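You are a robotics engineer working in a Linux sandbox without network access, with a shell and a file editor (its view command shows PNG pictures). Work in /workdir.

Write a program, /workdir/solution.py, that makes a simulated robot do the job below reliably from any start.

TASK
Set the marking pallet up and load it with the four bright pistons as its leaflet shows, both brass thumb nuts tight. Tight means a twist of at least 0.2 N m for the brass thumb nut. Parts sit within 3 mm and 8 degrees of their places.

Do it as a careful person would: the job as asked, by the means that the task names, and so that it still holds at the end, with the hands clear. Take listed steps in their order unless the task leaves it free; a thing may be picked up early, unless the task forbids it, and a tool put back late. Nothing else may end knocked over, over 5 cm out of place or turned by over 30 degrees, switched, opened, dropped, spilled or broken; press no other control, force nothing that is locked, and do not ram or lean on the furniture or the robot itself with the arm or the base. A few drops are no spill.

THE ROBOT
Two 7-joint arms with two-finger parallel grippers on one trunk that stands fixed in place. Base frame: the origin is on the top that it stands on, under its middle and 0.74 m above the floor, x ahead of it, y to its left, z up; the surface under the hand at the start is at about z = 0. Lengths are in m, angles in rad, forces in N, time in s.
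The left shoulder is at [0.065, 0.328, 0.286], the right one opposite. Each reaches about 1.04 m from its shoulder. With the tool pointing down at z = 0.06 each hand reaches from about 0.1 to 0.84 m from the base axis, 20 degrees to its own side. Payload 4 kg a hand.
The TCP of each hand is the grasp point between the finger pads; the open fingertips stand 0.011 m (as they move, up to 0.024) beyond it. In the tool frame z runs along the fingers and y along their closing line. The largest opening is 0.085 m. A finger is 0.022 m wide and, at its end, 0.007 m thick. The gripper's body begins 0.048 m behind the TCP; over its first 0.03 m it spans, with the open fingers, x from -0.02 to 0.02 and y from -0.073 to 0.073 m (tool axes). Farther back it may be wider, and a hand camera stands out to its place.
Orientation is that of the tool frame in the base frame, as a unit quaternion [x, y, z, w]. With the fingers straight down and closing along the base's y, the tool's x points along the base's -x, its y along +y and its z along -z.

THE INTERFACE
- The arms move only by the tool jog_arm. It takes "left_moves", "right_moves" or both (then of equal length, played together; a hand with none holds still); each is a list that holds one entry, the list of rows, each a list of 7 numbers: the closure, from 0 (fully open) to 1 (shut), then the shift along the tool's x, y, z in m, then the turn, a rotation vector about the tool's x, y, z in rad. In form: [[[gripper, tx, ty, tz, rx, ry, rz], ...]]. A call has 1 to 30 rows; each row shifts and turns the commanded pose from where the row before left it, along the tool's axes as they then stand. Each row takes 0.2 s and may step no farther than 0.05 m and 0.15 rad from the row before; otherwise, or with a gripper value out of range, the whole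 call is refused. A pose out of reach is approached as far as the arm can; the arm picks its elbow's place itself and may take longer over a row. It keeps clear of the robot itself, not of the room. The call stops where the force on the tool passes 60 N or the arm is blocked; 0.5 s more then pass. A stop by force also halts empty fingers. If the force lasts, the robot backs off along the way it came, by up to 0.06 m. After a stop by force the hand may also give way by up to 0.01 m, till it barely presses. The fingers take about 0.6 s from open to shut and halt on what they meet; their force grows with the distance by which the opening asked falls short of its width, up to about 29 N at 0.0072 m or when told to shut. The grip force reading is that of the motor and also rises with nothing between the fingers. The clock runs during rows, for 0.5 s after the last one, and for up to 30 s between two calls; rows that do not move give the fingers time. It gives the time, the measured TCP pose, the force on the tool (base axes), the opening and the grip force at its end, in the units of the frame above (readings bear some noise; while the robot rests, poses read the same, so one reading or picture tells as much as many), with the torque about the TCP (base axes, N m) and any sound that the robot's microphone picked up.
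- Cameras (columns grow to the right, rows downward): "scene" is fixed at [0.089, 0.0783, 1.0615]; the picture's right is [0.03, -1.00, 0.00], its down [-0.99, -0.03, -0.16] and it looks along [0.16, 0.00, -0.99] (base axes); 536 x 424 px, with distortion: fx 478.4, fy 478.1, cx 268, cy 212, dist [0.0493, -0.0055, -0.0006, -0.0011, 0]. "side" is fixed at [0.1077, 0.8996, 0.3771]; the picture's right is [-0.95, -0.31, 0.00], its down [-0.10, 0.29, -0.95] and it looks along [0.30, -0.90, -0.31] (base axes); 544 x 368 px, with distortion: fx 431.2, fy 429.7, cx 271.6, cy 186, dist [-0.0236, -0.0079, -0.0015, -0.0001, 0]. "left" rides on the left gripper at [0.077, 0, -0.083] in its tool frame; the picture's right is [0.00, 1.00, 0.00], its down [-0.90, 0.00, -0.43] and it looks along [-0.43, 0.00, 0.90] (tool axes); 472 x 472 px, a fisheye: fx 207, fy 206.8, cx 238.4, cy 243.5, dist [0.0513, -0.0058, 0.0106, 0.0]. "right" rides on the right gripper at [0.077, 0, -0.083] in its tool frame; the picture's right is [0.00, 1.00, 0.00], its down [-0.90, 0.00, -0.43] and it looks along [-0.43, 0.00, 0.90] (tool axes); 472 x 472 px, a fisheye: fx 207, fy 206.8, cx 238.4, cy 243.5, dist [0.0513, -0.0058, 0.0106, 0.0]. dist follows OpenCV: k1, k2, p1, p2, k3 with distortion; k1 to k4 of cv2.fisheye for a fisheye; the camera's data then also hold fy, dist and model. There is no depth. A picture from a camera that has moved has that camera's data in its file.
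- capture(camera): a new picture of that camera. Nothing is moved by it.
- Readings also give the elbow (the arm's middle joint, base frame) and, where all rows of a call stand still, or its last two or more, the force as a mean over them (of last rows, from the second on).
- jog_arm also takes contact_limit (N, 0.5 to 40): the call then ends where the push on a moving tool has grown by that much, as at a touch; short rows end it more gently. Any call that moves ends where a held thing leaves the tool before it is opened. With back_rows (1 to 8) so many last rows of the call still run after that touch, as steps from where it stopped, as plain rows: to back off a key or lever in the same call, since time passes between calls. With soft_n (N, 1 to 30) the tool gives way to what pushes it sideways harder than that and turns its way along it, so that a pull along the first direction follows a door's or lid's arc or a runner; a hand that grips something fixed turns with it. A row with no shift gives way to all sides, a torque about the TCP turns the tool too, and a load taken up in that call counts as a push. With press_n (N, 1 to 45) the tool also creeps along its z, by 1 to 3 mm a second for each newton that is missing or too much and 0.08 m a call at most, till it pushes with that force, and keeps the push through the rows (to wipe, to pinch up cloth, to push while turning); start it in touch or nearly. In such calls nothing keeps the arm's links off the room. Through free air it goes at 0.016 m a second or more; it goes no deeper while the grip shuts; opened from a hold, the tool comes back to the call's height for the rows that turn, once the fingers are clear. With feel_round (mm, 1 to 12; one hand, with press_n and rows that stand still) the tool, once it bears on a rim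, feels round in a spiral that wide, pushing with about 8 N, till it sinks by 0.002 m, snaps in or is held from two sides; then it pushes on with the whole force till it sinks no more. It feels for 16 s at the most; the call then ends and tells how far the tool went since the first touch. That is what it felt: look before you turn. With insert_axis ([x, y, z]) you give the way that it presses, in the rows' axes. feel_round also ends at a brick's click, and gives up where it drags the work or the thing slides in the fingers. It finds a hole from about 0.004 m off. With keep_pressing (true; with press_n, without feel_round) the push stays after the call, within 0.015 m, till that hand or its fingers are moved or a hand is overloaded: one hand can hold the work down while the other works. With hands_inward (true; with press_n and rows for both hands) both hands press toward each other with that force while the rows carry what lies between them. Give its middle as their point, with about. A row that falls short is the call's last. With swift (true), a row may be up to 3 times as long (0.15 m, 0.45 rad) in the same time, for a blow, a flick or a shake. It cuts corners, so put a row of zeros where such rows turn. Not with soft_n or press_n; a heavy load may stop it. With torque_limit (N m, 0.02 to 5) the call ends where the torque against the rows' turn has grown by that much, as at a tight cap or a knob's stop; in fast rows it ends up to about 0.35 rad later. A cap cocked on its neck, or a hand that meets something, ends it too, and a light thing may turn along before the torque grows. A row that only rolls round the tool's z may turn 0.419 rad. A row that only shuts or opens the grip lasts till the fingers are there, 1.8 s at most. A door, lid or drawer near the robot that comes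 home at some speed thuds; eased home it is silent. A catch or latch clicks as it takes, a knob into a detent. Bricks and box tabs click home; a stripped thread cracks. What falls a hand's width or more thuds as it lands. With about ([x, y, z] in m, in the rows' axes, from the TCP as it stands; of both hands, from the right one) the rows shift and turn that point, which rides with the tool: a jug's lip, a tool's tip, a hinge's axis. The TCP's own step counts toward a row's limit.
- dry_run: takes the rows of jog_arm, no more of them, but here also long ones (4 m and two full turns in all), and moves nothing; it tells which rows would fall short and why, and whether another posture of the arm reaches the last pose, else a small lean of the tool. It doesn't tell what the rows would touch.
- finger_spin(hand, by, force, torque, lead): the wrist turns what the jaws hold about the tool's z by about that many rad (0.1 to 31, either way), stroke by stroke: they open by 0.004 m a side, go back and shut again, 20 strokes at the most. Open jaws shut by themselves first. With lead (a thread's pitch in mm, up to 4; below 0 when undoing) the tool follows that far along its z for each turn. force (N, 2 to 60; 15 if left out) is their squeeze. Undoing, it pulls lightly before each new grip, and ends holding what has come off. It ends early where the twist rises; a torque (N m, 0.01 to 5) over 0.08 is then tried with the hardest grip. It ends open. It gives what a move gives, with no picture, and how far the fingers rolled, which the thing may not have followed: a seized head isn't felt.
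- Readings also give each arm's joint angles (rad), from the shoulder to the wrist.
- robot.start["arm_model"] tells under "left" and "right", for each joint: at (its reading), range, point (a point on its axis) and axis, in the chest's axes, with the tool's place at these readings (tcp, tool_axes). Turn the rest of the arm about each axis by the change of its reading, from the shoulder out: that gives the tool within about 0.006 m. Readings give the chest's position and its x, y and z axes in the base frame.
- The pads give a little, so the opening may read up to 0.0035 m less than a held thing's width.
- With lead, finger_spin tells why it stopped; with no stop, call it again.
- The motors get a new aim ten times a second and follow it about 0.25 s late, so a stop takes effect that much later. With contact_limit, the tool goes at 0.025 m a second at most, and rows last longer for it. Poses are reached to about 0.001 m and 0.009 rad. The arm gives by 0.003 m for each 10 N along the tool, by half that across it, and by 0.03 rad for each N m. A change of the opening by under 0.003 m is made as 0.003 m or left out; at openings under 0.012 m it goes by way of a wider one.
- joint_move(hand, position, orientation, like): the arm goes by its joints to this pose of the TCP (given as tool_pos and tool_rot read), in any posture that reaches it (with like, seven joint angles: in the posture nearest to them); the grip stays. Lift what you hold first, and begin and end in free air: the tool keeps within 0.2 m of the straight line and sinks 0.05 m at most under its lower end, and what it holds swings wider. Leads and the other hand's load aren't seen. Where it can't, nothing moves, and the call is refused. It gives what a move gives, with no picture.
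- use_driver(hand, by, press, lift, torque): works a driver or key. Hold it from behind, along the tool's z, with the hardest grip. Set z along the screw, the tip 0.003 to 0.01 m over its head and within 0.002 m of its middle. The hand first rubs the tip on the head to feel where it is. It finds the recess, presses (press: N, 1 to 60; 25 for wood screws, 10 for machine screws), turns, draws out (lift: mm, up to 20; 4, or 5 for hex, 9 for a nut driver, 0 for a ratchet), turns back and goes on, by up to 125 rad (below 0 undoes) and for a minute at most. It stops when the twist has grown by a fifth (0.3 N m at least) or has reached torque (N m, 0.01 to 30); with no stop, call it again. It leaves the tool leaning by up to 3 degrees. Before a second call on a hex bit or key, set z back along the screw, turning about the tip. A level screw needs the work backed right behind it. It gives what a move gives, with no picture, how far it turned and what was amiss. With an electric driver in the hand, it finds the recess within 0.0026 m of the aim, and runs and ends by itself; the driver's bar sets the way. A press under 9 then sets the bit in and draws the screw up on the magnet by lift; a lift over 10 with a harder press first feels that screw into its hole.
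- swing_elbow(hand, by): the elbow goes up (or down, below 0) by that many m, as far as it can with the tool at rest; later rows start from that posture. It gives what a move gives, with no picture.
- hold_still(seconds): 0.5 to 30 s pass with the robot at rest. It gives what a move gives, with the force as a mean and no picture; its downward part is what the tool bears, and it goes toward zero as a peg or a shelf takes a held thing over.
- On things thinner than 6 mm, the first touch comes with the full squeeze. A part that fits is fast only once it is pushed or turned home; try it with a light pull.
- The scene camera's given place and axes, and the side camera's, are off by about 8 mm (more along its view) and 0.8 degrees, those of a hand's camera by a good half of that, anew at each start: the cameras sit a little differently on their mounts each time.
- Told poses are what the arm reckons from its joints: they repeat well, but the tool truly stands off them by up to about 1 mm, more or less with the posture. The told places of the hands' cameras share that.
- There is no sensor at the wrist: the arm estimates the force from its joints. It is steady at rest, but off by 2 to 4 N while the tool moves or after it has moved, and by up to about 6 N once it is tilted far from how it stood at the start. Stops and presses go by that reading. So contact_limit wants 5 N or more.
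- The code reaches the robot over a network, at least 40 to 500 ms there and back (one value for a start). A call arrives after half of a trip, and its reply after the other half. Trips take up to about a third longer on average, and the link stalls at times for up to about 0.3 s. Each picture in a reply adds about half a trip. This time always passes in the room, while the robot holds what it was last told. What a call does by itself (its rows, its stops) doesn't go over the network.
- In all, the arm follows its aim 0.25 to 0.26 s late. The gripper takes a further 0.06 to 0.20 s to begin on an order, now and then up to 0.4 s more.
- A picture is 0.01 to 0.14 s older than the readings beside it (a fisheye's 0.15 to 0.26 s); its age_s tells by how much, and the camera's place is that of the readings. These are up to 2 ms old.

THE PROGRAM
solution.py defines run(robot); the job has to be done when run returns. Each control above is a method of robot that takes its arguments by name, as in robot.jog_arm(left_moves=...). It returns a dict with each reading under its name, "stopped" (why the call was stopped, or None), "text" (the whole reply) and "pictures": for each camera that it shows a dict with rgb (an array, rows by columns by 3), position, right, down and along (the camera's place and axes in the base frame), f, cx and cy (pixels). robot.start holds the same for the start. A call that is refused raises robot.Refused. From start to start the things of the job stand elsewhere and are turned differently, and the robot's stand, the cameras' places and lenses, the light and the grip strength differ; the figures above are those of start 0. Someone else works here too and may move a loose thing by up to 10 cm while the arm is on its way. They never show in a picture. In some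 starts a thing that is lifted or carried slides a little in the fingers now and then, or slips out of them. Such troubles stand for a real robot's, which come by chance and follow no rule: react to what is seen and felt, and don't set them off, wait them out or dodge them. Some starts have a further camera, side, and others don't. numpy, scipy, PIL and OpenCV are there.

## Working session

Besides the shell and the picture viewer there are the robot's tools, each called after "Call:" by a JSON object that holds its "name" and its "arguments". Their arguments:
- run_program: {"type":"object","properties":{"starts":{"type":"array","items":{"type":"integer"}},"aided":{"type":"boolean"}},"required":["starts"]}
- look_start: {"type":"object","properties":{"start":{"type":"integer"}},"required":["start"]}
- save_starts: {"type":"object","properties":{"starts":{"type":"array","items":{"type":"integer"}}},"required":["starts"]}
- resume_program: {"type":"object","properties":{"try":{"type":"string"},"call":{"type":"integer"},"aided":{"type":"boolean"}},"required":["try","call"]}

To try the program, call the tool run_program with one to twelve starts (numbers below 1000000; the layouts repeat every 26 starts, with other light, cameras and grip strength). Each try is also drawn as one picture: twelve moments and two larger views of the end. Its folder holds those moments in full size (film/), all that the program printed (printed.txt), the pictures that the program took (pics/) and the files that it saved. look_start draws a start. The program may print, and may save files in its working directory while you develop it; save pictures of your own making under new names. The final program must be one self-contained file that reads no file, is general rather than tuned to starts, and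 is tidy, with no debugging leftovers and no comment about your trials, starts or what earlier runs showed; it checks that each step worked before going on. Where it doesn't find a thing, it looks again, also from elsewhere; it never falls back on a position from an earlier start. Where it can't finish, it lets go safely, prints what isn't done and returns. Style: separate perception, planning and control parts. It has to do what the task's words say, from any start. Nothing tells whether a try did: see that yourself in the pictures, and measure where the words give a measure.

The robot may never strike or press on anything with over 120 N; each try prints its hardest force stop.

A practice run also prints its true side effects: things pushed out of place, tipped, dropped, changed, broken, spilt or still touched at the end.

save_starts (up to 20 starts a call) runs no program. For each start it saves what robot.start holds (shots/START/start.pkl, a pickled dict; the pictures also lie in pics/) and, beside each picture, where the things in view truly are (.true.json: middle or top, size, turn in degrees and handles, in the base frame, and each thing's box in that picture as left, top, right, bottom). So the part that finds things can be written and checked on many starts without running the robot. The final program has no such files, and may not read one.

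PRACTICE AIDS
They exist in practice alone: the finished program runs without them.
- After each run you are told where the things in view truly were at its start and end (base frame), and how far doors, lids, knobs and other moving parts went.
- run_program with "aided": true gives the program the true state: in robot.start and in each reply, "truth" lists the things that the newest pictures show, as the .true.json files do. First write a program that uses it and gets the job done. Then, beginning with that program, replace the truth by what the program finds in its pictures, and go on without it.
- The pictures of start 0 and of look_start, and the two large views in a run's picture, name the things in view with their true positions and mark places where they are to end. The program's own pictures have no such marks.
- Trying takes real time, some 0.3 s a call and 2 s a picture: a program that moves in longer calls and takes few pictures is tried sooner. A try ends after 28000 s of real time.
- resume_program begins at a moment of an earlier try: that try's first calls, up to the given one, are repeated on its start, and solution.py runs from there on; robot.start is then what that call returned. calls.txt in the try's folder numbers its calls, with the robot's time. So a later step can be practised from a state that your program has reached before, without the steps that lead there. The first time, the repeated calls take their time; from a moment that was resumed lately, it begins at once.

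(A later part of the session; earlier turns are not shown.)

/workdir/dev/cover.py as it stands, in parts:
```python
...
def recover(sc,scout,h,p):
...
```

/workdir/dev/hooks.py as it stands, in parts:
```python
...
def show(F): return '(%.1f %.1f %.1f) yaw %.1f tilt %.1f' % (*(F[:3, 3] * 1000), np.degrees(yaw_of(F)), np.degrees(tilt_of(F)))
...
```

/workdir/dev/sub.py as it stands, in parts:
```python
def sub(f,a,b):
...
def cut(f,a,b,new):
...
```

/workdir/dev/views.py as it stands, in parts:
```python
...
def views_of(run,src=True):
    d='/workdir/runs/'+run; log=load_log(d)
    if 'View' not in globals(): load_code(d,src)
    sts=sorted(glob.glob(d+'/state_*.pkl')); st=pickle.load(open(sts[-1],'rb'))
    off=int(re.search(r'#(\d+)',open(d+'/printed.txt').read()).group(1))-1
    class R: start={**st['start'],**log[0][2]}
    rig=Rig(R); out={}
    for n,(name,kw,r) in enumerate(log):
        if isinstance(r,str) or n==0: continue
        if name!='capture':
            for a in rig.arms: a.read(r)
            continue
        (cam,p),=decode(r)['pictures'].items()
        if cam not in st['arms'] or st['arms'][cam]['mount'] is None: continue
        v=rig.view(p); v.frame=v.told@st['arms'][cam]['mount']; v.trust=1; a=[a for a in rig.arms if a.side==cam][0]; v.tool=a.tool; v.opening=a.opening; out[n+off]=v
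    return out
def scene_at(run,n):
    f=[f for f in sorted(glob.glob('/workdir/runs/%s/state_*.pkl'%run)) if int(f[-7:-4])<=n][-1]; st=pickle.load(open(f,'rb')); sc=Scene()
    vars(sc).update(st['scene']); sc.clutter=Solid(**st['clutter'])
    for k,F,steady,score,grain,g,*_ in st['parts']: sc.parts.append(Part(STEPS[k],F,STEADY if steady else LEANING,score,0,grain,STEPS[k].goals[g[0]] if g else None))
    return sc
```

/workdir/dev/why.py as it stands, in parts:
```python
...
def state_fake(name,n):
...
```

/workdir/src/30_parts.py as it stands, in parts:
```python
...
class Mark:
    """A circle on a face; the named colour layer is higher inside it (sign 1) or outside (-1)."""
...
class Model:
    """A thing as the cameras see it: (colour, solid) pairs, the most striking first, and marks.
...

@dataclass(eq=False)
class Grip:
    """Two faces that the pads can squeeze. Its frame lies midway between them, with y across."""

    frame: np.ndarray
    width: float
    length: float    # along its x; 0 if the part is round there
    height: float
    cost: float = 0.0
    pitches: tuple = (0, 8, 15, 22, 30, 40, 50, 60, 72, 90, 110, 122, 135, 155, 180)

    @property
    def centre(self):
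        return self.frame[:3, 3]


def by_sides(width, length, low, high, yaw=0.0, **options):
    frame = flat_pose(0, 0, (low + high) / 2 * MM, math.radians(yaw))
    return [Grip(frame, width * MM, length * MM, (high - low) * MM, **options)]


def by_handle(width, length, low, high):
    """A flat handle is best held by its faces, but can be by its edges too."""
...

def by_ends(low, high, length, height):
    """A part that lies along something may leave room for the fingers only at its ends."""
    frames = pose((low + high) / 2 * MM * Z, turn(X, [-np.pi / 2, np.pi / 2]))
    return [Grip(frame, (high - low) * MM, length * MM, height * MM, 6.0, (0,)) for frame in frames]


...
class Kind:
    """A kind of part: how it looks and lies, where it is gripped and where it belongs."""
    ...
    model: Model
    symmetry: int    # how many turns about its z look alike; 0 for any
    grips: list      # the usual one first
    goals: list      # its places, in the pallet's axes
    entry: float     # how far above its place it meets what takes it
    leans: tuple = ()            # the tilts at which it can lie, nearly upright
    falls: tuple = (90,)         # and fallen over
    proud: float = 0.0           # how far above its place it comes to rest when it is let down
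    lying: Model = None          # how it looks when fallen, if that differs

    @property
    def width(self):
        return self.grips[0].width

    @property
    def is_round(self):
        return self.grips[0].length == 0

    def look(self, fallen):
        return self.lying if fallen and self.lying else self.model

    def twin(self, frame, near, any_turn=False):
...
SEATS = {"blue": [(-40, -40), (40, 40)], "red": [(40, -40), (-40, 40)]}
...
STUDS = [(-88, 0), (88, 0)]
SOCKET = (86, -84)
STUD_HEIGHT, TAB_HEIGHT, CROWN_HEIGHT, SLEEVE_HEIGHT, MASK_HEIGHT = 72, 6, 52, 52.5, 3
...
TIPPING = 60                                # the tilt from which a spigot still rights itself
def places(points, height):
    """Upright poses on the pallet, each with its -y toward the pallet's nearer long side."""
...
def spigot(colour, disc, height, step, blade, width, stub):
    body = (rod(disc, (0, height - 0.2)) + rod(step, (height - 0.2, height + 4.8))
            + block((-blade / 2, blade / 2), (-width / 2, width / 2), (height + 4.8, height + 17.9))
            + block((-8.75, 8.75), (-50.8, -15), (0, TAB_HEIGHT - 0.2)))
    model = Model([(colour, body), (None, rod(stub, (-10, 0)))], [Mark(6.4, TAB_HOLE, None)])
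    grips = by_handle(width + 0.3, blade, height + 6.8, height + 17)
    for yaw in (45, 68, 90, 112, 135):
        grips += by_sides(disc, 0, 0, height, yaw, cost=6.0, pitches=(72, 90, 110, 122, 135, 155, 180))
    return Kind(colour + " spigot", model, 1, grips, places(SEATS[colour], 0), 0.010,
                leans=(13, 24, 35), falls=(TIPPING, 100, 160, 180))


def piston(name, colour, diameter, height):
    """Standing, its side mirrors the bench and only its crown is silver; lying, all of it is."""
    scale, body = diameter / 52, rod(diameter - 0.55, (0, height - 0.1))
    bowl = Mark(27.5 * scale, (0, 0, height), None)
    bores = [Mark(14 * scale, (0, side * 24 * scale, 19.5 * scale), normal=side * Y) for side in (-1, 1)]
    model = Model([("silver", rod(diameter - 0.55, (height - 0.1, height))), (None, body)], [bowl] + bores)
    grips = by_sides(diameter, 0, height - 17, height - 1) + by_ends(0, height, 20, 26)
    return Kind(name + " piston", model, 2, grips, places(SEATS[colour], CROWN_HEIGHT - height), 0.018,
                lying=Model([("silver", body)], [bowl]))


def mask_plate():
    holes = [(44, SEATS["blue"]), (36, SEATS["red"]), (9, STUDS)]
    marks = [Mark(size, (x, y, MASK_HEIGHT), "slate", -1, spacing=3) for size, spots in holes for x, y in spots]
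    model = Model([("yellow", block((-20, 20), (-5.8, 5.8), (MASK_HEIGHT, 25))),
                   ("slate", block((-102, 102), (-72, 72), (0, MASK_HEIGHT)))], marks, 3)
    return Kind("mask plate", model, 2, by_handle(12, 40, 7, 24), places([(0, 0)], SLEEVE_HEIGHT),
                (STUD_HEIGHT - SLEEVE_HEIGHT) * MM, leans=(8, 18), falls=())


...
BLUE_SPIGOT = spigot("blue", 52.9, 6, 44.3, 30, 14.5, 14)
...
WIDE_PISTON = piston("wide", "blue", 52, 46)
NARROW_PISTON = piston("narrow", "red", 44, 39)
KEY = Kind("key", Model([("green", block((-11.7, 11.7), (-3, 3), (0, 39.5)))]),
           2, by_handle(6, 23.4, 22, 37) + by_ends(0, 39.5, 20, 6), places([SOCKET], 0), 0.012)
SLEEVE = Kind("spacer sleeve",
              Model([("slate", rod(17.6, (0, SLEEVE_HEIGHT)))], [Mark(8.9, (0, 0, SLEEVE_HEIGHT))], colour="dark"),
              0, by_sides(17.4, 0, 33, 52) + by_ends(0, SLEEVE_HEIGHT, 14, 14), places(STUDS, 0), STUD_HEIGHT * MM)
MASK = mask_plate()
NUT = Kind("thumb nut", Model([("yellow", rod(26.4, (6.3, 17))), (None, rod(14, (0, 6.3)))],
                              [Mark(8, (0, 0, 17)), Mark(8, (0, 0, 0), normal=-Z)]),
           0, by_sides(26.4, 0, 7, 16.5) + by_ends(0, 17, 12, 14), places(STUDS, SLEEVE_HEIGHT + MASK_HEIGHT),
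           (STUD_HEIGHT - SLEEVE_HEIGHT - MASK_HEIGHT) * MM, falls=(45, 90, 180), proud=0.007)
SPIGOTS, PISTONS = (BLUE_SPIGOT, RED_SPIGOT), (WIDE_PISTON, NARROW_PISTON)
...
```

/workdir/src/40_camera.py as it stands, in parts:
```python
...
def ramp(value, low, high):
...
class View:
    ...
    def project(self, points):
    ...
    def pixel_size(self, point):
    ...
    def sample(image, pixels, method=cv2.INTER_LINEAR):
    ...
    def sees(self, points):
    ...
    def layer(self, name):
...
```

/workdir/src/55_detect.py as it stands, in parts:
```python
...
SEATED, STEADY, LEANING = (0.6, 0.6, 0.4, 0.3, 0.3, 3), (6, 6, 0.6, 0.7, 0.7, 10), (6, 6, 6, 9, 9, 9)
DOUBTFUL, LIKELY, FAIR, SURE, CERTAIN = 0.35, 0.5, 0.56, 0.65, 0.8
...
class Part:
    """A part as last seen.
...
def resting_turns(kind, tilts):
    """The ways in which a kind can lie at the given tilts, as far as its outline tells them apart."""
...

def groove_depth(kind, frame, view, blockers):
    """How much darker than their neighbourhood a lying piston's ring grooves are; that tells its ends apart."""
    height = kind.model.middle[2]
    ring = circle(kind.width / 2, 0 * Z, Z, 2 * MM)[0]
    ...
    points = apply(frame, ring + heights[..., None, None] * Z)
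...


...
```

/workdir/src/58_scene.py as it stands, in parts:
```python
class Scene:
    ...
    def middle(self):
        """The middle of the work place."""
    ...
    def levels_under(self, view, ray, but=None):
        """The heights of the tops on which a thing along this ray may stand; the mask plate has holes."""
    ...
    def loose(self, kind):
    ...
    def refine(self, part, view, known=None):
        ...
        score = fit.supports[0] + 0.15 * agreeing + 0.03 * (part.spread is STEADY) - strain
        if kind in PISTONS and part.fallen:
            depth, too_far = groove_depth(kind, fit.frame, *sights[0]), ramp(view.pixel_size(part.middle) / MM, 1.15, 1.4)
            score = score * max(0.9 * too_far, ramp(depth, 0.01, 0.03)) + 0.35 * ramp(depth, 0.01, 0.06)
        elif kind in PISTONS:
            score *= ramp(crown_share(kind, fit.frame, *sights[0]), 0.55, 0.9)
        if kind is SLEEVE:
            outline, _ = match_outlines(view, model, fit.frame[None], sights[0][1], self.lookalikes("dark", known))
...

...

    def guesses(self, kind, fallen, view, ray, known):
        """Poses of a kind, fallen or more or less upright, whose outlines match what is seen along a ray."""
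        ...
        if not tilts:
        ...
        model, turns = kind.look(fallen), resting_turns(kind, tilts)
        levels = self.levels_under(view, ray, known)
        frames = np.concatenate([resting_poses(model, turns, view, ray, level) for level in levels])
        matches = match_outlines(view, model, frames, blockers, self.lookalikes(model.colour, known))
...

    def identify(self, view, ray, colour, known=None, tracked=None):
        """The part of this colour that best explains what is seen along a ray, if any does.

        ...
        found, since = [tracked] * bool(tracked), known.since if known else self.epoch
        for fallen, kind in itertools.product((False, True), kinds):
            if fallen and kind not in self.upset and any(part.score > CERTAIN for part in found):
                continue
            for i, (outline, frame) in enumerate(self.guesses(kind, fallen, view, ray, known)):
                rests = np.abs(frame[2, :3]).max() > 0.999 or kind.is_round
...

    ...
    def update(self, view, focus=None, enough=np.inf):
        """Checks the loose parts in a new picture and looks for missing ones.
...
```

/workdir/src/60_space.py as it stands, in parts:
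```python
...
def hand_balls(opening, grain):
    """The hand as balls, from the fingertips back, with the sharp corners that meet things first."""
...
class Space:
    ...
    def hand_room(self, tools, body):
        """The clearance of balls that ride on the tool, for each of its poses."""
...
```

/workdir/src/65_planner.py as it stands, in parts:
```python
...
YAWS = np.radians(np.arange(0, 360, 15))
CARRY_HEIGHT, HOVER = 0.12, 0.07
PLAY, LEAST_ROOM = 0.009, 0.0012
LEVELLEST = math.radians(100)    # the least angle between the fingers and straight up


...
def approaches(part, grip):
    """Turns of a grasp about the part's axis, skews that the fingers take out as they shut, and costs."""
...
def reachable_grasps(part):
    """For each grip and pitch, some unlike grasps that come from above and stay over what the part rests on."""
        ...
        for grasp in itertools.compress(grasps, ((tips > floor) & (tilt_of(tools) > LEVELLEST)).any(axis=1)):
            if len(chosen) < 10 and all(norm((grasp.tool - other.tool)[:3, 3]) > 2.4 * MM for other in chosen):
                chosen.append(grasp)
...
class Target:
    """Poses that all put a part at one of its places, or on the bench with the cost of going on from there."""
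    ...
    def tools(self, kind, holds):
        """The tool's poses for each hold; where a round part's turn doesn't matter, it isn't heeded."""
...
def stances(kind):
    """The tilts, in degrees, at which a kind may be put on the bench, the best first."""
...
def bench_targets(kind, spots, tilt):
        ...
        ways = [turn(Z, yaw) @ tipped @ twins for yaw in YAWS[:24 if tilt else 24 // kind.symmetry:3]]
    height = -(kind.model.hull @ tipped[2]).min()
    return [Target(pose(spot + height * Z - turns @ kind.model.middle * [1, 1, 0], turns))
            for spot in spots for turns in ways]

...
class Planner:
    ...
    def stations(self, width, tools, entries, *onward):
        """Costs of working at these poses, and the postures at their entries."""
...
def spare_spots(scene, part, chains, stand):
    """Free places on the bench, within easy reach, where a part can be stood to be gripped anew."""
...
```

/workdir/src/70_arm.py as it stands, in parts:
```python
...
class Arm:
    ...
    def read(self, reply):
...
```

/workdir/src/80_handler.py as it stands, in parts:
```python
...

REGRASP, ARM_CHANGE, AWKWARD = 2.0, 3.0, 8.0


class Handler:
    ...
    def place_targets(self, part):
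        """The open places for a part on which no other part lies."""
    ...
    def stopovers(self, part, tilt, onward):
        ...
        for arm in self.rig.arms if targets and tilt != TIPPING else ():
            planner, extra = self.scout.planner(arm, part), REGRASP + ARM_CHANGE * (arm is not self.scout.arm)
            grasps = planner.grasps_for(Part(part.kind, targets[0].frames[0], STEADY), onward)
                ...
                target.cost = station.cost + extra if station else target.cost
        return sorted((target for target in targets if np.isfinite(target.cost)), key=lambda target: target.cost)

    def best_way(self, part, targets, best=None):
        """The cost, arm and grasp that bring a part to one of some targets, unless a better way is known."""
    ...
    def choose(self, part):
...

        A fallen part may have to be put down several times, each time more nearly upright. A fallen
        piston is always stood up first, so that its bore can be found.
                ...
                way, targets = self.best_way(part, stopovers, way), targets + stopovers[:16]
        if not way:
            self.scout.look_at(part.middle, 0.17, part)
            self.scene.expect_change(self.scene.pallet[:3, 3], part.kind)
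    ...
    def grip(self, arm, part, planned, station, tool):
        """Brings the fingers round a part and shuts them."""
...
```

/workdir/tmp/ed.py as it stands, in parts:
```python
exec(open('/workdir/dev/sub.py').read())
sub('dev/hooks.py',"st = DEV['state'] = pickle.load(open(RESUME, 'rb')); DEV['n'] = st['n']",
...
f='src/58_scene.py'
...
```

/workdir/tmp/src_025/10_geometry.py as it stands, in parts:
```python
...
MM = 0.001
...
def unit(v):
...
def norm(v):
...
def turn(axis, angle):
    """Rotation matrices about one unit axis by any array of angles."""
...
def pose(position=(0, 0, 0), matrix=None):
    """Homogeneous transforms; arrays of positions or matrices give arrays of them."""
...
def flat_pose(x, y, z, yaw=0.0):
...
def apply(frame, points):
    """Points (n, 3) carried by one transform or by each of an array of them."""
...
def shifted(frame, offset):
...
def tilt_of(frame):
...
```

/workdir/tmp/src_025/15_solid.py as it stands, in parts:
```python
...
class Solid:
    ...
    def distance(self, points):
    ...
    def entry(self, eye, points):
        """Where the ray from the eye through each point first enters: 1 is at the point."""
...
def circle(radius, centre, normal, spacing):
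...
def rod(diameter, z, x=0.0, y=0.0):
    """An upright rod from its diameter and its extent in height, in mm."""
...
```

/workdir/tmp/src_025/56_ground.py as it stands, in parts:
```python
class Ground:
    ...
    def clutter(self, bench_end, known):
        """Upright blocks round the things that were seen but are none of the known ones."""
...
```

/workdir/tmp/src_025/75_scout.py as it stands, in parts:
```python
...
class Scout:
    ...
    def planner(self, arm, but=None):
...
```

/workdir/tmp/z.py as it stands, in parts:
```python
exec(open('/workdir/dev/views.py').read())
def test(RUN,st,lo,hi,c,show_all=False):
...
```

View /workdir/tmp/p.png

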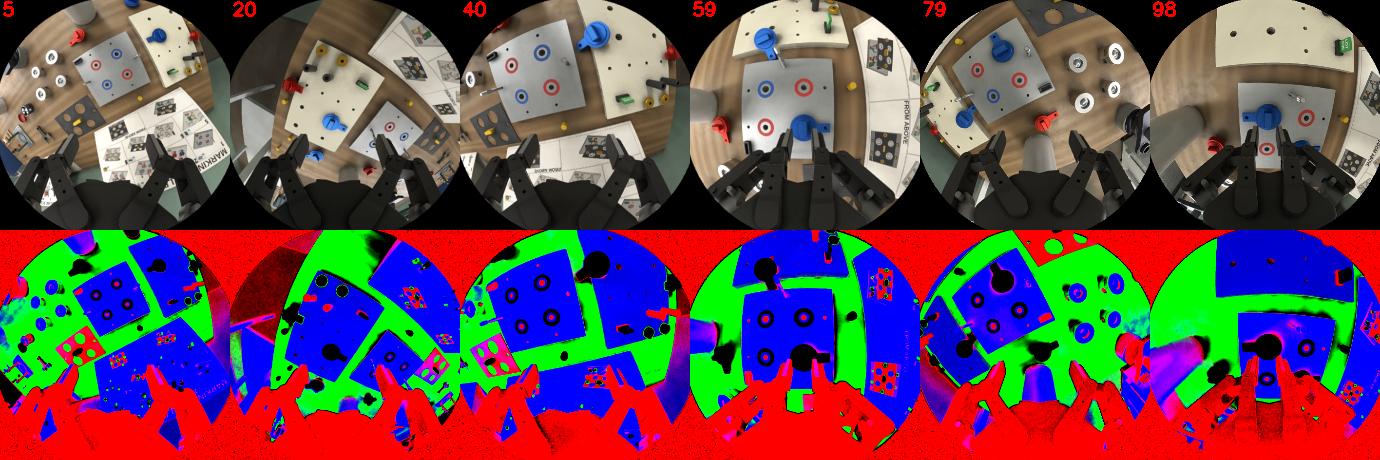

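```bash
cd /workdir && cp -r src tmp/src_028 && grep -n "\.look(\|\.lying\|stances(\|bench_targets(\|crown_share\|\.falls\|\.leans" src/*.py dev/*.py | grep -v "rig.look" | cut -c1-150; sed -n 1,88p src/45_fit.py | sed -n 26,55p
```

```text
src/15_solid.py:37:    def distances(self, points):
src/15_solid.py:47:        return in_batches(lambda some: self.distances(some).min(axis=-1, initial=1.0), points, len(self))
src/30_parts.py:89:        return self.lying if fallen and self.lying else self.model
src/55_detect.py:30:        return self.kind.look(self.fallen)
src/55_detect.py:120:def crown_share(kind, frame, view, blockers):
src/58_scene.py:135:        reaches = (9, 6) * (model is kind.lying) + (4, 3, 2, 1.5)
src/58_scene.py:157:            score *= ramp(crown_share(kind, fit.frame, *sights[0]), 0.55, 0.9)
src/58_scene.py:200:        tilts, (_, blockers) = kind.falls if fallen else (0,) + kind.leans, self.sight(view, known)
src/58_scene.py:203:        model, turns = kind.look(fallen), resting_turns(kind, tilts)
src/65_planner.py:139:def stances(kind):
src/65_planner.py:141:    return [0] + [tilt for tilt in (TIPPING, 90, 180) if tilt in kind.falls]
src/65_planner.py:144:def bench_targets(kind, spots, tilt):
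src/70_arm.py:143:        return View(picture, body[body.distances(np.array(picture["position"], float)) > 0.012])
src/80_handler.py:23:    def bench_targets(self, part, tilt):
src/80_handler.py:25:        return bench_targets(part.kind, spots, tilt)
src/80_handler.py:29:        targets = self.bench_targets(part, tilt)
src/80_handler.py:58:        for tilt in stances(kind) if targets else ():
src/80_handler.py:248:        tries = (self.bring(arm, self.bench_targets(part, tilt)) for tilt in stances(arm.kind))
dev/arm0.py:58:    if a.jump(vpose(*args)): a.go(); a.look(name)
dev/e1.py:17:            a.look('leaf_%d_%d' % (i, j))
dev/e2.py:7:    a.look(name)
dev/e2.py:22:        a.go(a.p, grip=g, hold=4); a.look('fing_%d' % (g*100))
dev/e3.py:22:        l.go(tool([0.40, 0.32, 0.06 + 0.07]), grip=g, hold=3); l.look('fing_%d' % (g*100))
dev/e3.py:35:    a.jump(pose([0.40, 0.05, 0.17], turn(X, math.radians(80)) @ tool((0,0,0), 90)[:3, :3])); a.go(); a.look('grip0')
dev/e3.py:36:    l.jump(tool([0.42, 0.25, 0.3], 90)); a.look('grip1')
dev/e4.py:8:        l.jump(vpose(P, *args)); l.look('palL_%d' % k)
dev/e4.py:10:        l.jump(vpose(*args)); l.look('kit_%d' % k)
dev/e4.py:16:        l.jump(tool(p + [0, 0, 0.07], yaw)); l.go(grip=cl(w + 0.025)); l.look(name + '_hover')
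dev/e4.py:17:        l.go(tool(p, yaw), step=0.015); l.look(name + '_open')
dev/e4.py:18:        l.go(grip=1.0); l.go(tool(p + [0, 0, 0.08], yaw), step=0.02); l.look(name + '_held')
dev/e4.py:20:        l.jump(tool([0.40, 0.42, 0.31], -90)); l.go(tool([0.40, 0.305, 0.305 + dz], -90)); a.look(name + '_side'); l.look(name + '_held2'
dev/e4.py:21:        l.go(tool([0.40, 0.33, 0.325], -90, 55)); a.look(name + '_under')
dev/e4.py:22:        l.go(tool([0.40, 0.33, 0.305 + dz], -90)); l.go(tool([0.40, 0.33, 0.305 + dz], -175)); a.look(name + '_side2')
dev/lib.py:13:    return out[out.distances(np.array(eye,float))>.012]
def visible_edges(view, model, frame, blockers):
    """The model's edge points in sight, their normals, and which colour layer falls across each."""
    eye = apply(inverse(frame), view.eye)
    points, tangents = (np.concatenate(p) for p in zip(model.creases, model.solid.flanks(eye, model.spacing)))
    normals = unit(np.cross(tangents, points - eye))
    probe = 1.5 * normals * (norm(points - eye) / view.focal[0])[:, None]
    layers = np.full(len(points), CREASE)
    for colour, solid in model.paints[::-1]:
        if colour:
            on_it = np.abs(solid.distance(points)) < 0.05 * MM
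            behind, ahead = (np.isfinite(solid.entry(eye, points + s * probe)) for s in (-1, 1))
            outline = on_it & (behind != ahead)
            normals[outline & ahead] *= -1
            layers[outline] = LAYERS.index(colour)
    for mark in model.marks:
        facing = unit(eye - mark.points) @ mark.normal > 0.3
        outward = np.cross(mark.tangents, mark.normal)[facing] * mark.sign
        across = unit(np.cross(mark.tangents, mark.points - eye))[facing]
        across *= np.sign(np.sum(across * outward, axis=1))[:, None]
        points, normals = np.vstack([points, mark.points[facing]]), np.vstack([normals, across])
        layers = np.append(layers, np.full(len(across), LAYERS.index(mark.layer) if mark.layer else ANY_EDGE))
    free = model.solid.grown(-0.02 * MM).entry(eye, points) > 1
    points, normals, layers = apply(frame, points[free]), normals[free] @ frame[:3, :3].T, layers[free]
    size = view.pixel_size(points)[:, None]
    free = view.sees(points)
    for side in (-1.5, 1.5):
        free &= blockers.entry(view.eye, points + side * size * normals) > 1
    return points[free], normals[free], layers[free]
```

```bash
cd /workdir && python3 - <<'EOF'
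exec(open('dev/sub.py').read())
sub('dev/views.py','''f=[f for f in sorted(glob.glob('/workdir/runs/%s/state_*.pkl'%run)) if int(f[-7:-4])<=n][-1]''','''num=lambda f:int(f.split('_')[-1][:-4]); f=[f for f in sorted(glob.glob('/workdir/runs/%s/state_*.pkl'%run),key=num) if num(f)<=n][-1]''')
sub('dev/views.py','''sts=sorted(glob.glob(d+'/state_*.pkl'))''','''sts=sorted(glob.glob(d+'/state_*.pkl'),key=lambda f:int(f.split('_')[-1][:-4]))''')
# ---- parts
sub('src/30_parts.py','''    lying: Model = None          # how it looks when fallen, if that differs
''','''    looks: tuple = ()            # how it looks lying and overturned, if that differs
''')
sub('src/30_parts.py','''    def look(self, fallen):
        return self.lying if fallen and self.lying else self.model
''','''    @property
    def attitudes(self):
        """Its tilts, in groups within which one model shows it."""
        falls = [(tilt,) for tilt in self.falls] if self.looks else [self.falls] * bool(self.falls)
        return [(0,) + self.leans] + falls

    def look(self, tilt):
        return (self.model, *self.looks)[round(2 * tilt / np.pi)] if self.looks else self.model
''')
sub('src/30_parts.py','''def by_ends(low, high, length, height):''','''def by_ends(low, high, length, height, pitches=(0,)):''')
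sub('src/30_parts.py','''height * MM, 6.0, (0,)) for frame in frames]''','''height * MM, 6.0, pitches) for frame in frames]''')
sub('src/30_parts.py','''    grips = by_handle(width + 0.3, blade, height + 6.8, height + 17)
''','''    grips = by_handle(width + 0.3, blade, height + 6.8, height + 17)
    grips += by_ends(-10, height + 17.9, stub, stub, tuple(range(0, 181, 20)))
''')
cut('src/30_parts.py','def piston(name','def mask_plate','''def piston(name, colour, diameter, height):
    """Standing, its side mirrors the bench and only its upper end is silver; lying, all of it is."""
    scale, body = diameter / 52, rod(diameter - 0.55, (0, height - 0.1))
    crown, skirt = (rod(diameter - 0.55, (low, low + 0.1)) for low in (height - 0.1, -0.1))
    bowl, hollow = Mark(27.5 * scale, (0, 0, height), None), Mark(diameter - 6, (0, 0, -0.1), normal=-Z, spacing=4)
    bores = [Mark(14 * scale, (0, side * 24 * scale, 19.5 * scale), normal=side * Y) for side in (-1, 1)]
    model = Model([("silver", crown), (None, body)], [bowl] + bores)
    looks = Model([("silver", body)], [bowl]), Model([("silver", skirt), (None, body)], [hollow])
    grips = (by_sides(diameter, 0, height - 17, height - 1) + by_sides(diameter, 0, 1, height - 17, cost=3.0)
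             + by_ends(0, height, 20, 26))
    return Kind(name + " piston", model, 2, grips, places(SEATS[colour], CROWN_HEIGHT - height), 0.018,
                falls=(90, 180), looks=looks)


''')
sub('src/30_parts.py','''              0, by_sides(17.4, 0, 33, 52) + by_ends(0, SLEEVE_HEIGHT, 14, 14), places(STUDS, 0), STUD_HEIGHT * MM)''',
'''              0, by_sides(17.4, 0, 33, 52) + by_sides(17.4, 0, 1, 33, cost=3.0) + by_ends(0, SLEEVE_HEIGHT, 14, 14),
              places(STUDS, 0), STUD_HEIGHT * MM)''')
sub('src/30_parts.py','''           2, by_handle(6, 23.4, 22, 37) + by_ends(0, 39.5, 20, 6), places([SOCKET], 0), 0.012)''',
'''           2, by_handle(6, 23.4, 22, 37) + by_sides(23.4, 6, 1, 22, 90, cost=6.0) + by_ends(0, 39.5, 20, 6),
           places([SOCKET], 0), 0.012)''')
# ---- detect
sub('src/55_detect.py','''        return self.kind.look(self.fallen)''','''        return self.kind.look(tilt_of(self.frame))''')
cut('src/55_detect.py','def crown_share','def groove_depth','''def shown(points, layer, sights):
    """The values of a colour layer at those of some points that are in sight."""
    return np.concatenate([view.sample(view.layer(layer), view.project(
        points[view.sees(points) & (blockers.entry(view.eye, points) > 1)])) for view, blockers in sights])


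def side_darkness(kind, frame, sights):
    """How dark the side of a standing piston is; where it is hardly in sight, that is left in doubt."""
    ring, values = circle(kind.width / 2, 0 * Z, Z, 3 * MM)[0], [np.full(6, 0.57)]
    for sight in sights:
        facing = ring[np.sum(unit(sight[0].eye - frame[:3, 3] - ring) * unit(ring), axis=1) > 0.25]
        middles = apply(frame, np.outer([0.2, 0.35, 0.5, 0.65], kind.model.middle))
        values.append(shown((middles[:, None] + facing).reshape(-1, 3), "dark", [sight]))
    return np.concatenate(values).mean()


def piston_score(kind, frame, sights, score):
    """The score of a piston's edges, weighed by what its faces show.

    Its crown is evenly light, the inside of its skirt is not, and only pistons of another job have dark sides.
    """
    model, view = kind.look(tilt_of(frame)), sights[0][0]
    if model is kind.looks[0]:
        depth, too_far = groove_depth(kind, frame, *sights[0]), ramp(view.pixel_size(frame[:3, 3]) / MM, 1.15, 1.4)
        return score * max(0.9 * too_far, ramp(depth, 0.01, 0.03)) + 0.35 * ramp(depth, 0.01, 0.06)
    ring = apply(frame, circle(0.38 * kind.width, model.middle, Z, 3 * MM)[0])
    grey, shade = (shown(ring, layer, sights[:1]) for layer in ("grey", "shade"))
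    uneven = np.ptp(np.percentile(shade, [10, 90])) if len(shade) > 8 else 0.8
    if model is kind.model:
        return score * ramp(np.append(grey, 1).mean(), 0.55, 0.9) * ramp(uneven, 1.7, 0.85)
    return score * ramp(uneven, 0.45, 0.95) * ramp(side_darkness(kind, frame, sights), 0.7, 0.45)


''')
# ---- scene
sub('src/58_scene.py','(model is kind.lying)','(model in kind.looks[:1])')
cut('src/58_scene.py','''        if kind in PISTONS and part.fallen:
            depth''','''        if kind is SLEEVE:''','''        if kind in PISTONS:
            score = piston_score(kind, fit.frame, sights, score)
''')
cut('src/58_scene.py','    def guesses(','''        levels = self.levels_under(view, ray, known)
        frames''','''    def guesses(self, kind, tilts, view, ray, known):
        """Poses of a kind, at some tilts, whose outlines match what is seen along a ray."""
        fallen, (_, blockers) = tilts[0] > 0, self.sight(view, known)
        model, turns = kind.look(math.radians(tilts[0])), resting_turns(kind, tilts)
''')
sub('src/58_scene.py','''        for fallen, kind in itertools.product((False, True), kinds):
            if fallen and kind not in self.upset and any(part.score > CERTAIN for part in found):
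                continue
            for i, (outline, frame) in enumerate(self.guesses(kind, fallen, view, ray, known)):''','''        for tilts, kind in sorted(((t, kind) for kind in kinds for t in kind.attitudes), key=lambda pair: pair[0]):
            fallen = tilts[0] > 0
            if fallen and kind not in self.upset and any(part.score > CERTAIN for part in found):
                continue
            for i, (outline, frame) in enumerate(self.guesses(kind, tilts, view, ray, known)):''')
# ---- planner
cut('src/65_planner.py','def stances(kind)','''    height = -(kind.model.hull @ tipped[2]).min()''','''def stances(part):
    """The turns in which a part may be put on the bench: ever less upright, and at last as it lies."""
    kind, tilt = part.kind, tilt_of(part.frame)
    tilts = [0] + [lower for lower in (TIPPING, 90) if lower in kind.falls and (lower < 90 or tilt > 2)]
    turns = [turn(Y if kind.is_round else -X, math.radians(lower)) for lower in tilts]
    return turns + [turn(Y, tilt) if kind.is_round else part.frame[:3, :3]]


def bench_targets(kind, spots, tipped):
    """The different ways of putting a part, turned like this, at some spots of the bench."""
    if kind.is_round and abs(tipped[2, 2]) > 0.99:
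        ways = [turn(Z, YAWS) @ tipped]
    else:
        twins = turn(Z, YAWS[::12] if kind.symmetry != 1 else YAWS[:1])
        ways = [turn(Z, yaw) @ tipped @ twins for yaw in YAWS[:24 // kind.symmetry if tipped[2, 2] == 1 else 24:3]]
''')
sub('src/65_planner.py','''    return [Target(pose(spot + height * Z - turns @ kind.model.middle * [1, 1, 0], turns))
''','''    return [Target(pose(spot + height * Z - turns @ kind.model.middle * [1, 1, 0], turns), cost=UNTRIED)
''')
sub('src/65_planner.py','''PLAY, LEAST_ROOM = 0.009, 0.0012
''','''PLAY, LEAST_ROOM = 0.009, 0.0012
REGRASP, ARM_CHANGE, AWKWARD, UNTRIED = 2.0, 3.0, 8.0, 40.0
''')
# ---- handler
sub('src/80_handler.py','''REGRASP, ARM_CHANGE, AWKWARD = 2.0, 3.0, 8.0

''','')
cut('src/80_handler.py','    def bench_targets(self','''            planner, extra = self.scout.planner(arm, part), REGRASP''','''    def bench_targets(self, part, stance):
        spots = spare_spots(self.scene, part, [arm.chain for arm in self.rig.arms], self.rig.stand)
        return bench_targets(part.kind, spots, stance)

    def stopovers(self, part, stance, onward):
        """Ways of putting a part on the bench in a stance, by the cost of going on to one of some targets."""
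        targets = self.bench_targets(part, stance)
        if np.isclose(stance[2, 2], math.cos(math.radians(TIPPING))):
            return [Target(target.frames, cost=3 * REGRASP) for target in targets]
        for arm in self.rig.arms if targets else ():
''')
sub('src/80_handler.py','''        return sorted((target for target in targets if np.isfinite(target.cost)), key=lambda target: target.cost)''','''        return sorted(targets, key=lambda target: target.cost)''')
cut('src/80_handler.py','''        A fallen part may have to be put down several times''','''        if not way:
            self.scout.look_at''','''        A fallen part may have to be put down several times: in the open, and then more nearly upright.
        A fallen piston is always stood up first, so that its bore can be found.
        """
        targets = self.place_targets(part)
        way = None if part.fallen and part.kind in PISTONS else self.best_way(part, targets)
        for i, stance in enumerate(stances(part) if targets else ()):
            if not way or way[0] > (UNTRIED if i else AWKWARD):
                stopovers = self.stopovers(part, stance, targets)
                way, targets = self.best_way(part, stopovers, way), targets + stopovers[:16]
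''')
sub('src/80_handler.py','''self.bench_targets(part, tilt)) for tilt in stances(arm.kind))''','''self.bench_targets(part, stance)) for stance in stances(part))''')
EOF
cat > tmp/t.py <<'EOF'
exec(open('/workdir/dev/views.py').read())
for name,n0,P,calls in (('028_start36',351,(196.6,-112.4),(354,364,367,370,394,397,400,957,960)),('028_start38',506,(44.5,58),(509,512,515,518))):
    V=views_of(name); sc=scene_at(name,n0); sc.upset|=set(PISTONS)
    for n in calls:
        v=V[n]; t=time.time(); old=list(sc.parts)
        foc=[p for p in sc.parts if p.kind in PISTONS and norm(p.middle[:2]-np.array(P)*MM)<.02 and n in(370,957,960)]
        sc.update(v,foc[0] if foc else None)
        print(name,n,'%.1fs'%(time.time()-t),' | '.join('%s (%.0f %.0f) t%.0f s%.2f g%.1f'%(p.kind.name[:4],*p.middle[:2]*1e3,np.degrees(tilt_of(p.frame)),p.score,p.grain*1e3) for p in sc.parts if p.kind in PISTONS and p.goal is None))
EOF
python3 tmp/t.py 2>&1 | tail -20
```

```text
     + wide piston (196.3 -112.1 45.9) yaw -178.2 tilt 180.0 sc 0.79 gr 1.10 S bore 0.0
028_start36 354 1.9s wide (149 183) t0 s0.90 g1.3 | narr (217 298) t0 s0.96 g1.1 | narr (272 136) t0 s1.03 g0.7 | wide (196 -112) t180 s0.79 g1.1
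028_start36 364 0.2s wide (150 183) t0 s0.97 g1.1 | narr (217 298) t0 s0.96 g1.1 | narr (272 136) t0 s1.03 g0.7 | wide (196 -112) t180 s0.79 g1.1
028_start36 367 0.1s wide (150 183) t0 s0.97 g1.1 | narr (217 298) t0 s0.96 g1.1 | narr (272 136) t0 s1.03 g0.7 | wide (196 -112) t180 s0.79 g1.1
     focus wide piston (196.5 -112.2 45.9) yaw -165.5 tilt 180.0 sc 0.93 gr 0.79 S bore 0.0 d [0.2 0.2 0. ] r [-0.  -0.   0.5]
028_start36 370 1.6s wide (150 183) t0 s0.97 g1.1 | narr (217 298) t0 s0.96 g1.1 | narr (272 136) t0 s1.03 g0.7 | wide (197 -112) t180 s0.93 g0.8
028_start36 394 0.2s wide (150 183) t0 s0.97 g1.1 | narr (217 298) t0 s0.96 g1.1 | narr (272 136) t0 s1.03 g0.7 | wide (197 -112) t180 s1.03 g0.9
028_start36 397 0.2s wide (150 183) t0 s0.97 g1.1 | narr (217 298) t0 s0.96 g1.1 | narr (272 136) t0 s1.03 g0.7 | wide (197 -112) t180 s0.94 g0.9
028_start36 400 0.2s wide (150 183) t0 s0.97 g1.1 | narr (217 298) t0 s0.96 g1.1 | narr (272 136) t0 s1.03 g0.7 | wide (197 -112) t180 s0.98 g0.9
     focus wide piston (196.7 -112.5 45.9) yaw -167.7 tilt 180.0 sc 0.77 gr 0.81 S bore 0.0 d [-0.1  0.1  0. ] r [ 0.  -0.   0.3]
028_start36 957 2.0s wide (150 183) t0 s0.97 g1.1 | narr (217 298) t0 s0.96 g1.1 | narr (272 136) t0 s1.03 g0.7 | wide (197 -112) t180 s0.77 g0.8
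     focus wide piston (196.7 -112.4 45.9) yaw -178.7 tilt 180.0 sc 0.74 gr 0.52 S bore 0.0 d [ 0.  -0.1 -0. ] r [ 0.  -0.   0.5]
028_start36 960 0.5s wide (150 183) t0 s0.97 g1.1 | narr (217 298) t0 s0.96 g1.1 | narr (272 136) t0 s1.03 g0.7 | wide (197 -112) t180 s0.74 g0.5
     + narrow piston (44.4 57.3 38.9) yaw 175.8 tilt 180.0 sc 0.81 gr 1.14 S bore 0.0
028_start38 509 1.1s narr (44 57) t180 s0.81 g1.1
028_start38 512 0.1s narr (44 57) t180 s0.81 g1.1
028_start38 515 0.1s narr (44 57) t180 s0.81 g1.1
028_start38 518 0.1s narr (44 57) t180 s0.81 g1.1
```

```bash
cd /workdir && export OMP_NUM_THREADS=1 OPENBLAS_NUM_THREADS=1; cat > tmp/t.py <<'EOF'
exec(open('/workdir/dev/views.py').read())
for name,n0,P in (('028_start36',351,(266,-69)),('028_start38',506,(215,-119)),('028_start34',115,(266,-69))):
    V=views_of(name); sc=scene_at(name,n0); sc.upset|=set(PISTONS); top=np.array([*P,46])*MM; S=[]
    near=[n for n,v in V.items() if v.pixel_size(top)<1.5e-3 and v.sees(top) and v.blockers.entry(v.eye,top)>1]
    for n in near[::max(1,len(near)//25)]:
        v=V[n]; sc.views.append(v); p=sc.identify(v,unit(top-v.eye),'silver')
        S.append('-' if p is None or norm(p.middle[:2]-top[:2])>.04 else '%d:t%.0f s%.2f g%.1f%s'%(n,np.degrees(tilt_of(p.frame)),p.score,p.grain*1e3,' TRUSTED'*p.trusted))
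    print(name,*S,flush=True)
EOF
cat > tmp/t2.py <<'EOF'
exec(open('/workdir/dev/why.py').read())
for name,n,k in (('028_start37',180,BLUE_SPIGOT),('028_start38',1390,KEY),('028_start38',506,NARROW_PISTON),('028_start36',351,WIDE_PISTON),('025_start1',560,KEY),('025_start1',2000,NUT),('026_start7',62,BLUE_SPIGOT)):
    sc,scout,h=state_fake(name,n)
    if k is NARROW_PISTON: sc.parts.append(Part(k,pose((.0444,.0573,.0389),turn(X,np.pi)),STEADY,1))
    if k is WIDE_PISTON: sc.parts.append(Part(k,pose((.1966,-.1124,.0459),turn(X,np.pi)),STEADY,1))
    p=max([p for p in sc.loose(k) if p.fallen],key=lambda p:p.score)
    print(name,k.name,show(p.frame),*recover(sc,scout,h,p),flush=True)
EOF
(timeout 560 python3 tmp/t.py > tmp/c1.txt 2>&1 & timeout 560 python3 tmp/t2.py > tmp/c2.txt 2>&1; wait); cat tmp/c1.txt tmp/c2.txt
```

```text
028_start36 - - - - - - - - - - - - - - - - - - - - - - - - - -
028_start38 - - - - - - - - - - - - - - - - - - - - - - - - - -
Traceback (most recent call last):
  File "/workdir/tmp/t.py", line 7, in <module>
    S.append('-' if p is None or norm(p.middle[:2]-top[:2])>.04 else '%d:t%.0f s%.2f g%.1f%s'%(n,np.degrees(tilt_of(p.frame)),p.score,p.grain*1e3,' TRUSTED'*p.trusted))
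                                                                                                                                                  ~~~~~~~~~~^~~~~~~~~~
TypeError: can't multiply sequence by non-int of type 'numpy.bool'
028_start37 blue spigot (395.1 375.8 27.3) yaw -103.1 tilt 110.4 FAIL(48s)
028_start38 key (442.0 412.3 12.6) yaw -21.4 tilt 91.0 FAIL(23s)
028_start38 narrow piston (44.4 57.3 38.9) yaw 0.0 tilt 180.0 r13.7/g0/p135/l45>90/l45(133s) r6.3/g0/p50/l40>0/l50(7s) r0.5/g0/p8/l8>GOAL/l8(0s)
028_start36 wide piston (196.6 -112.4 45.9) yaw 0.0 tilt 180.0 l14.0/g0/p155/l25>90/l65(111s) l6.6/g0/p50/l40>0/l50(10s) l0.7/g0/p8/l8>GOAL/l8(1s)
025_start1 key (467.7 369.1 11.7) yaw -14.7 tilt 90.0 FAIL(25s)
025_start1 thumb nut (550.1 509.9 17.0) yaw -179.5 tilt 180.0 l16.2/g0/p155/l25>90/l65(30s) l5.3/g0/p60/l30>GOAL/l60(1s)
026_start7 blue spigot (162.1 178.3 25.4) yaw 88.0 tilt 176.3 l31.8/g5/p155/l24>176/l24(27s) l21.1/g5/p110/l69>60/l54(14s) l1.1/g0/p0/l13>GOAL/l0(1s)
```

```bash
cd /workdir && export OMP_NUM_THREADS=1 OPENBLAS_NUM_THREADS=1; sed -i "s/' TRUSTED'\*p.trusted/' TRUSTED'*bool(p.trusted)/; s/(('028_start36',351,(266,-69)),('028_start38',506,(215,-119)),('028_start34',115,(266,-69)))/(('028_start34',115,(266,-69)),)/" tmp/t.py; cat >> dev/why.py <<'EOF'
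def explain(sc,scout,h,p):
    G=reachable_grasps(p); k=p.kind; out={}
    for arm in scout.rig.arms:
      pl=scout.planner(arm,p)
      for gs in G:
        for g in gs:
            spins,skews,_=approaches(p,g.grip); tools=p.frame@skews@spins@g.tool; ok=tilt_of(tools)>LEVELLEST
            room=pl.space.hand_room(tools,hand_balls(g.grip.width+PLAY,0))
            c,_=pl.stations(g.grip.width,tools,tools@pose(-HOVER*Z),shifted(tools,.03*Z))
            key=(arm.side[0],k.grips.index(g.grip)); old=out.get(key,(-1,np.inf)); out[key]=(max(old[0],room[ok].max(initial=-1)),min(old[1],c.min()))
    print('  ',' '.join('%s%d:room %.1f cost %.1f |'%(*k,v[0]*1e3,v[1]) for k,v in out.items()))
    print('   spots',[(s*1e3).round()[:2] for s in spare_spots(sc,p,[a.chain for a in scout.rig.arms],scout.rig.stand)],'targets',len(h.place_targets(p)))
EOF
cat > tmp/t2.py <<'EOF'
exec(open('/workdir/dev/why.py').read())
for name,n,k in (('028_start37',180,BLUE_SPIGOT),('028_start38',1390,KEY),('025_start1',560,KEY)):
    sc,scout,h=state_fake(name,n)
    p=max([p for p in sc.loose(k) if p.fallen],key=lambda p:p.score)
    print(name,k.name,show(p.frame),'clutter',sc.clutter.distance(p.middle), [(q.kind.name,(q.middle*1e3).round(),round(q.score,2)) for q in sc.parts if q is not p and norm(q.middle-p.middle)<.08]); explain(sc,scout,h,p)
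EOF
(timeout 560 python3 tmp/t.py > tmp/c1.txt 2>&1 & timeout 560 python3 tmp/t2.py > tmp/c2.txt 2>&1; wait); cat tmp/c1.txt tmp/c2.txt
```

```text
028_start34 - - - - - - - - 410:t135 s0.62 g1.6 - - - - - - - - - - - - - - - - - - - - -
028_start37 blue spigot (395.1 375.8 27.3) yaw -103.1 tilt 110.4 clutter 0.31157764370460783 []
   l0:room -4.7 cost inf | l2:room -4.5 cost inf | l3:room -4.5 cost inf | l4:room -11.6 cost inf | l8:room -11.3 cost inf | r0:room -4.7 cost inf | r2:room -4.5 cost inf | r3:room -4.5 cost inf | r4:room -11.6 cost inf | r8:room -11.3 cost inf |
   spots [array([ 50., 160.]), array([320.,  60.]), array([590., 620.]), array([ 520., -150.])] targets 1
028_start38 key (442.0 412.3 12.6) yaw -21.4 tilt 91.0 clutter 0.28578298602153185 []
   l0:room 0.7 cost inf | r0:room 0.7 cost inf |
   spots [array([440., -90.]), array([270., 130.]), array([350., 710.]), array([310., -80.])] targets 1
025_start1 key (467.7 369.1 11.7) yaw -14.7 tilt 90.0 clutter 0.5413130708839694 []
   l0:room -5.3 cost inf | r0:room -5.3 cost inf |
   spots [array([310.,  70.]), array([320., -30.]), array([370., 640.]), array([ 500., -140.])] targets 1
```

```bash
cd /workdir && export OMP_NUM_THREADS=1 OPENBLAS_NUM_THREADS=1; python3 - <<'EOF'
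exec(open('dev/sub.py').read())
cut('src/30_parts.py','def by_ends','@dataclass(eq=False)\nclass Kind','''def by_ends(low, high, length, height, yaw=0.0, radius=0.0, pitches=(0,)):
    """A part that lies along something may leave room for the fingers only at its ends, or at a rim."""
    frames = (flat_pose(0, 0, (low + high) / 2 * MM, math.radians(yaw))
              @ pose(matrix=turn(X, [-np.pi / 2, np.pi / 2])) @ pose(radius * MM * Z))
    return [Grip(frame, (high - low) * MM, length * MM, height * MM, 6.0, pitches) for frame in frames]


''')
sub('src/30_parts.py','''    grips += by_ends(-10, height + 17.9, stub, stub, tuple(range(0, 181, 20)))
''','''    for yaw in (45, 90, 135):
        grips += by_ends(0, height + 4.8, 16, 6, yaw, step / 2 - 3, (0, 22))
''')
sub('src/65_planner.py','if len(chosen) < 10 and all(','if all(')
EOF
cat > tmp/t2.py <<'EOF'
exec(open('/workdir/dev/why.py').read())
for name,n,k in [(('028_start37',180,BLUE_SPIGOT),('028_start38',1390,KEY),('025_start1',560,KEY))[int(i)] for i in ARGV]:
    sc,scout,h=state_fake(name,n)
    p=max([p for p in sc.loose(k) if p.fallen],key=lambda p:p.score); t=time.time(); G=reachable_grasps(p)
    print(name,k.name,show(p.frame),sum(map(len,G)),'%.1fs'%(time.time()-t)); explain(sc,scout,h,p); print(*recover(sc,scout,h,p),flush=True)
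EOF
(timeout 560 python3 tmp/t2.py 0 > tmp/c1.txt 2>&1 & timeout 560 python3 tmp/t2.py 1 2 > tmp/c2.txt 2>&1; wait); cat tmp/c1.txt tmp/c2.txt
```

```text
028_start37 blue spigot (395.1 375.8 27.3) yaw -103.1 tilt 110.4 216 1.5s
   l0:room -4.7 cost inf | l2:room 10.4 cost 1.0 | l3:room 10.4 cost 1.0 | l4:room 17.0 cost 0.3 | l5:room 17.0 cost 0.3 | l6:room 11.7 cost 0.7 | l7:room 11.7 cost 0.7 | l8:room -11.6 cost inf | l12:room -11.3 cost inf | r0:room -4.7 cost inf | r2:room 10.4 cost inf | r3:room 10.4 cost inf | r4:room 17.0 cost inf | r5:room 17.0 cost inf | r6:room 11.7 cost inf | r7:room 11.7 cost inf | r8:room -11.6 cost inf | r12:room -11.3 cost inf |
   spots [array([ 50., 160.]), array([320.,  60.]), array([590., 620.]), array([ 520., -150.])] targets 1
l21.7/g5/p90/l31>60/l71(25s) l1.6/g0/p0/l13>GOAL/l0(1s)
028_start38 key (442.0 412.3 12.6) yaw -21.4 tilt 91.0 332 0.8s
   l0:room 1.4 cost 3.2 | r0:room 1.4 cost inf |
   spots [array([440., -90.]), array([270., 130.]), array([350., 710.]), array([310., -80.])] targets 1
l19.3/g0/p122/l31>91/l31(23s) l6.0/g0/p50/l41>GOAL/l50(1s)
025_start1 key (467.7 369.1 11.7) yaw -14.7 tilt 90.0 322 0.1s
   l0:room -5.1 cost inf | r0:room -5.1 cost inf |
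   spots [array([310.,  70.]), array([320., -30.]), array([370., 640.]), array([ 500., -140.])] targets 1
FAIL(25s)
```

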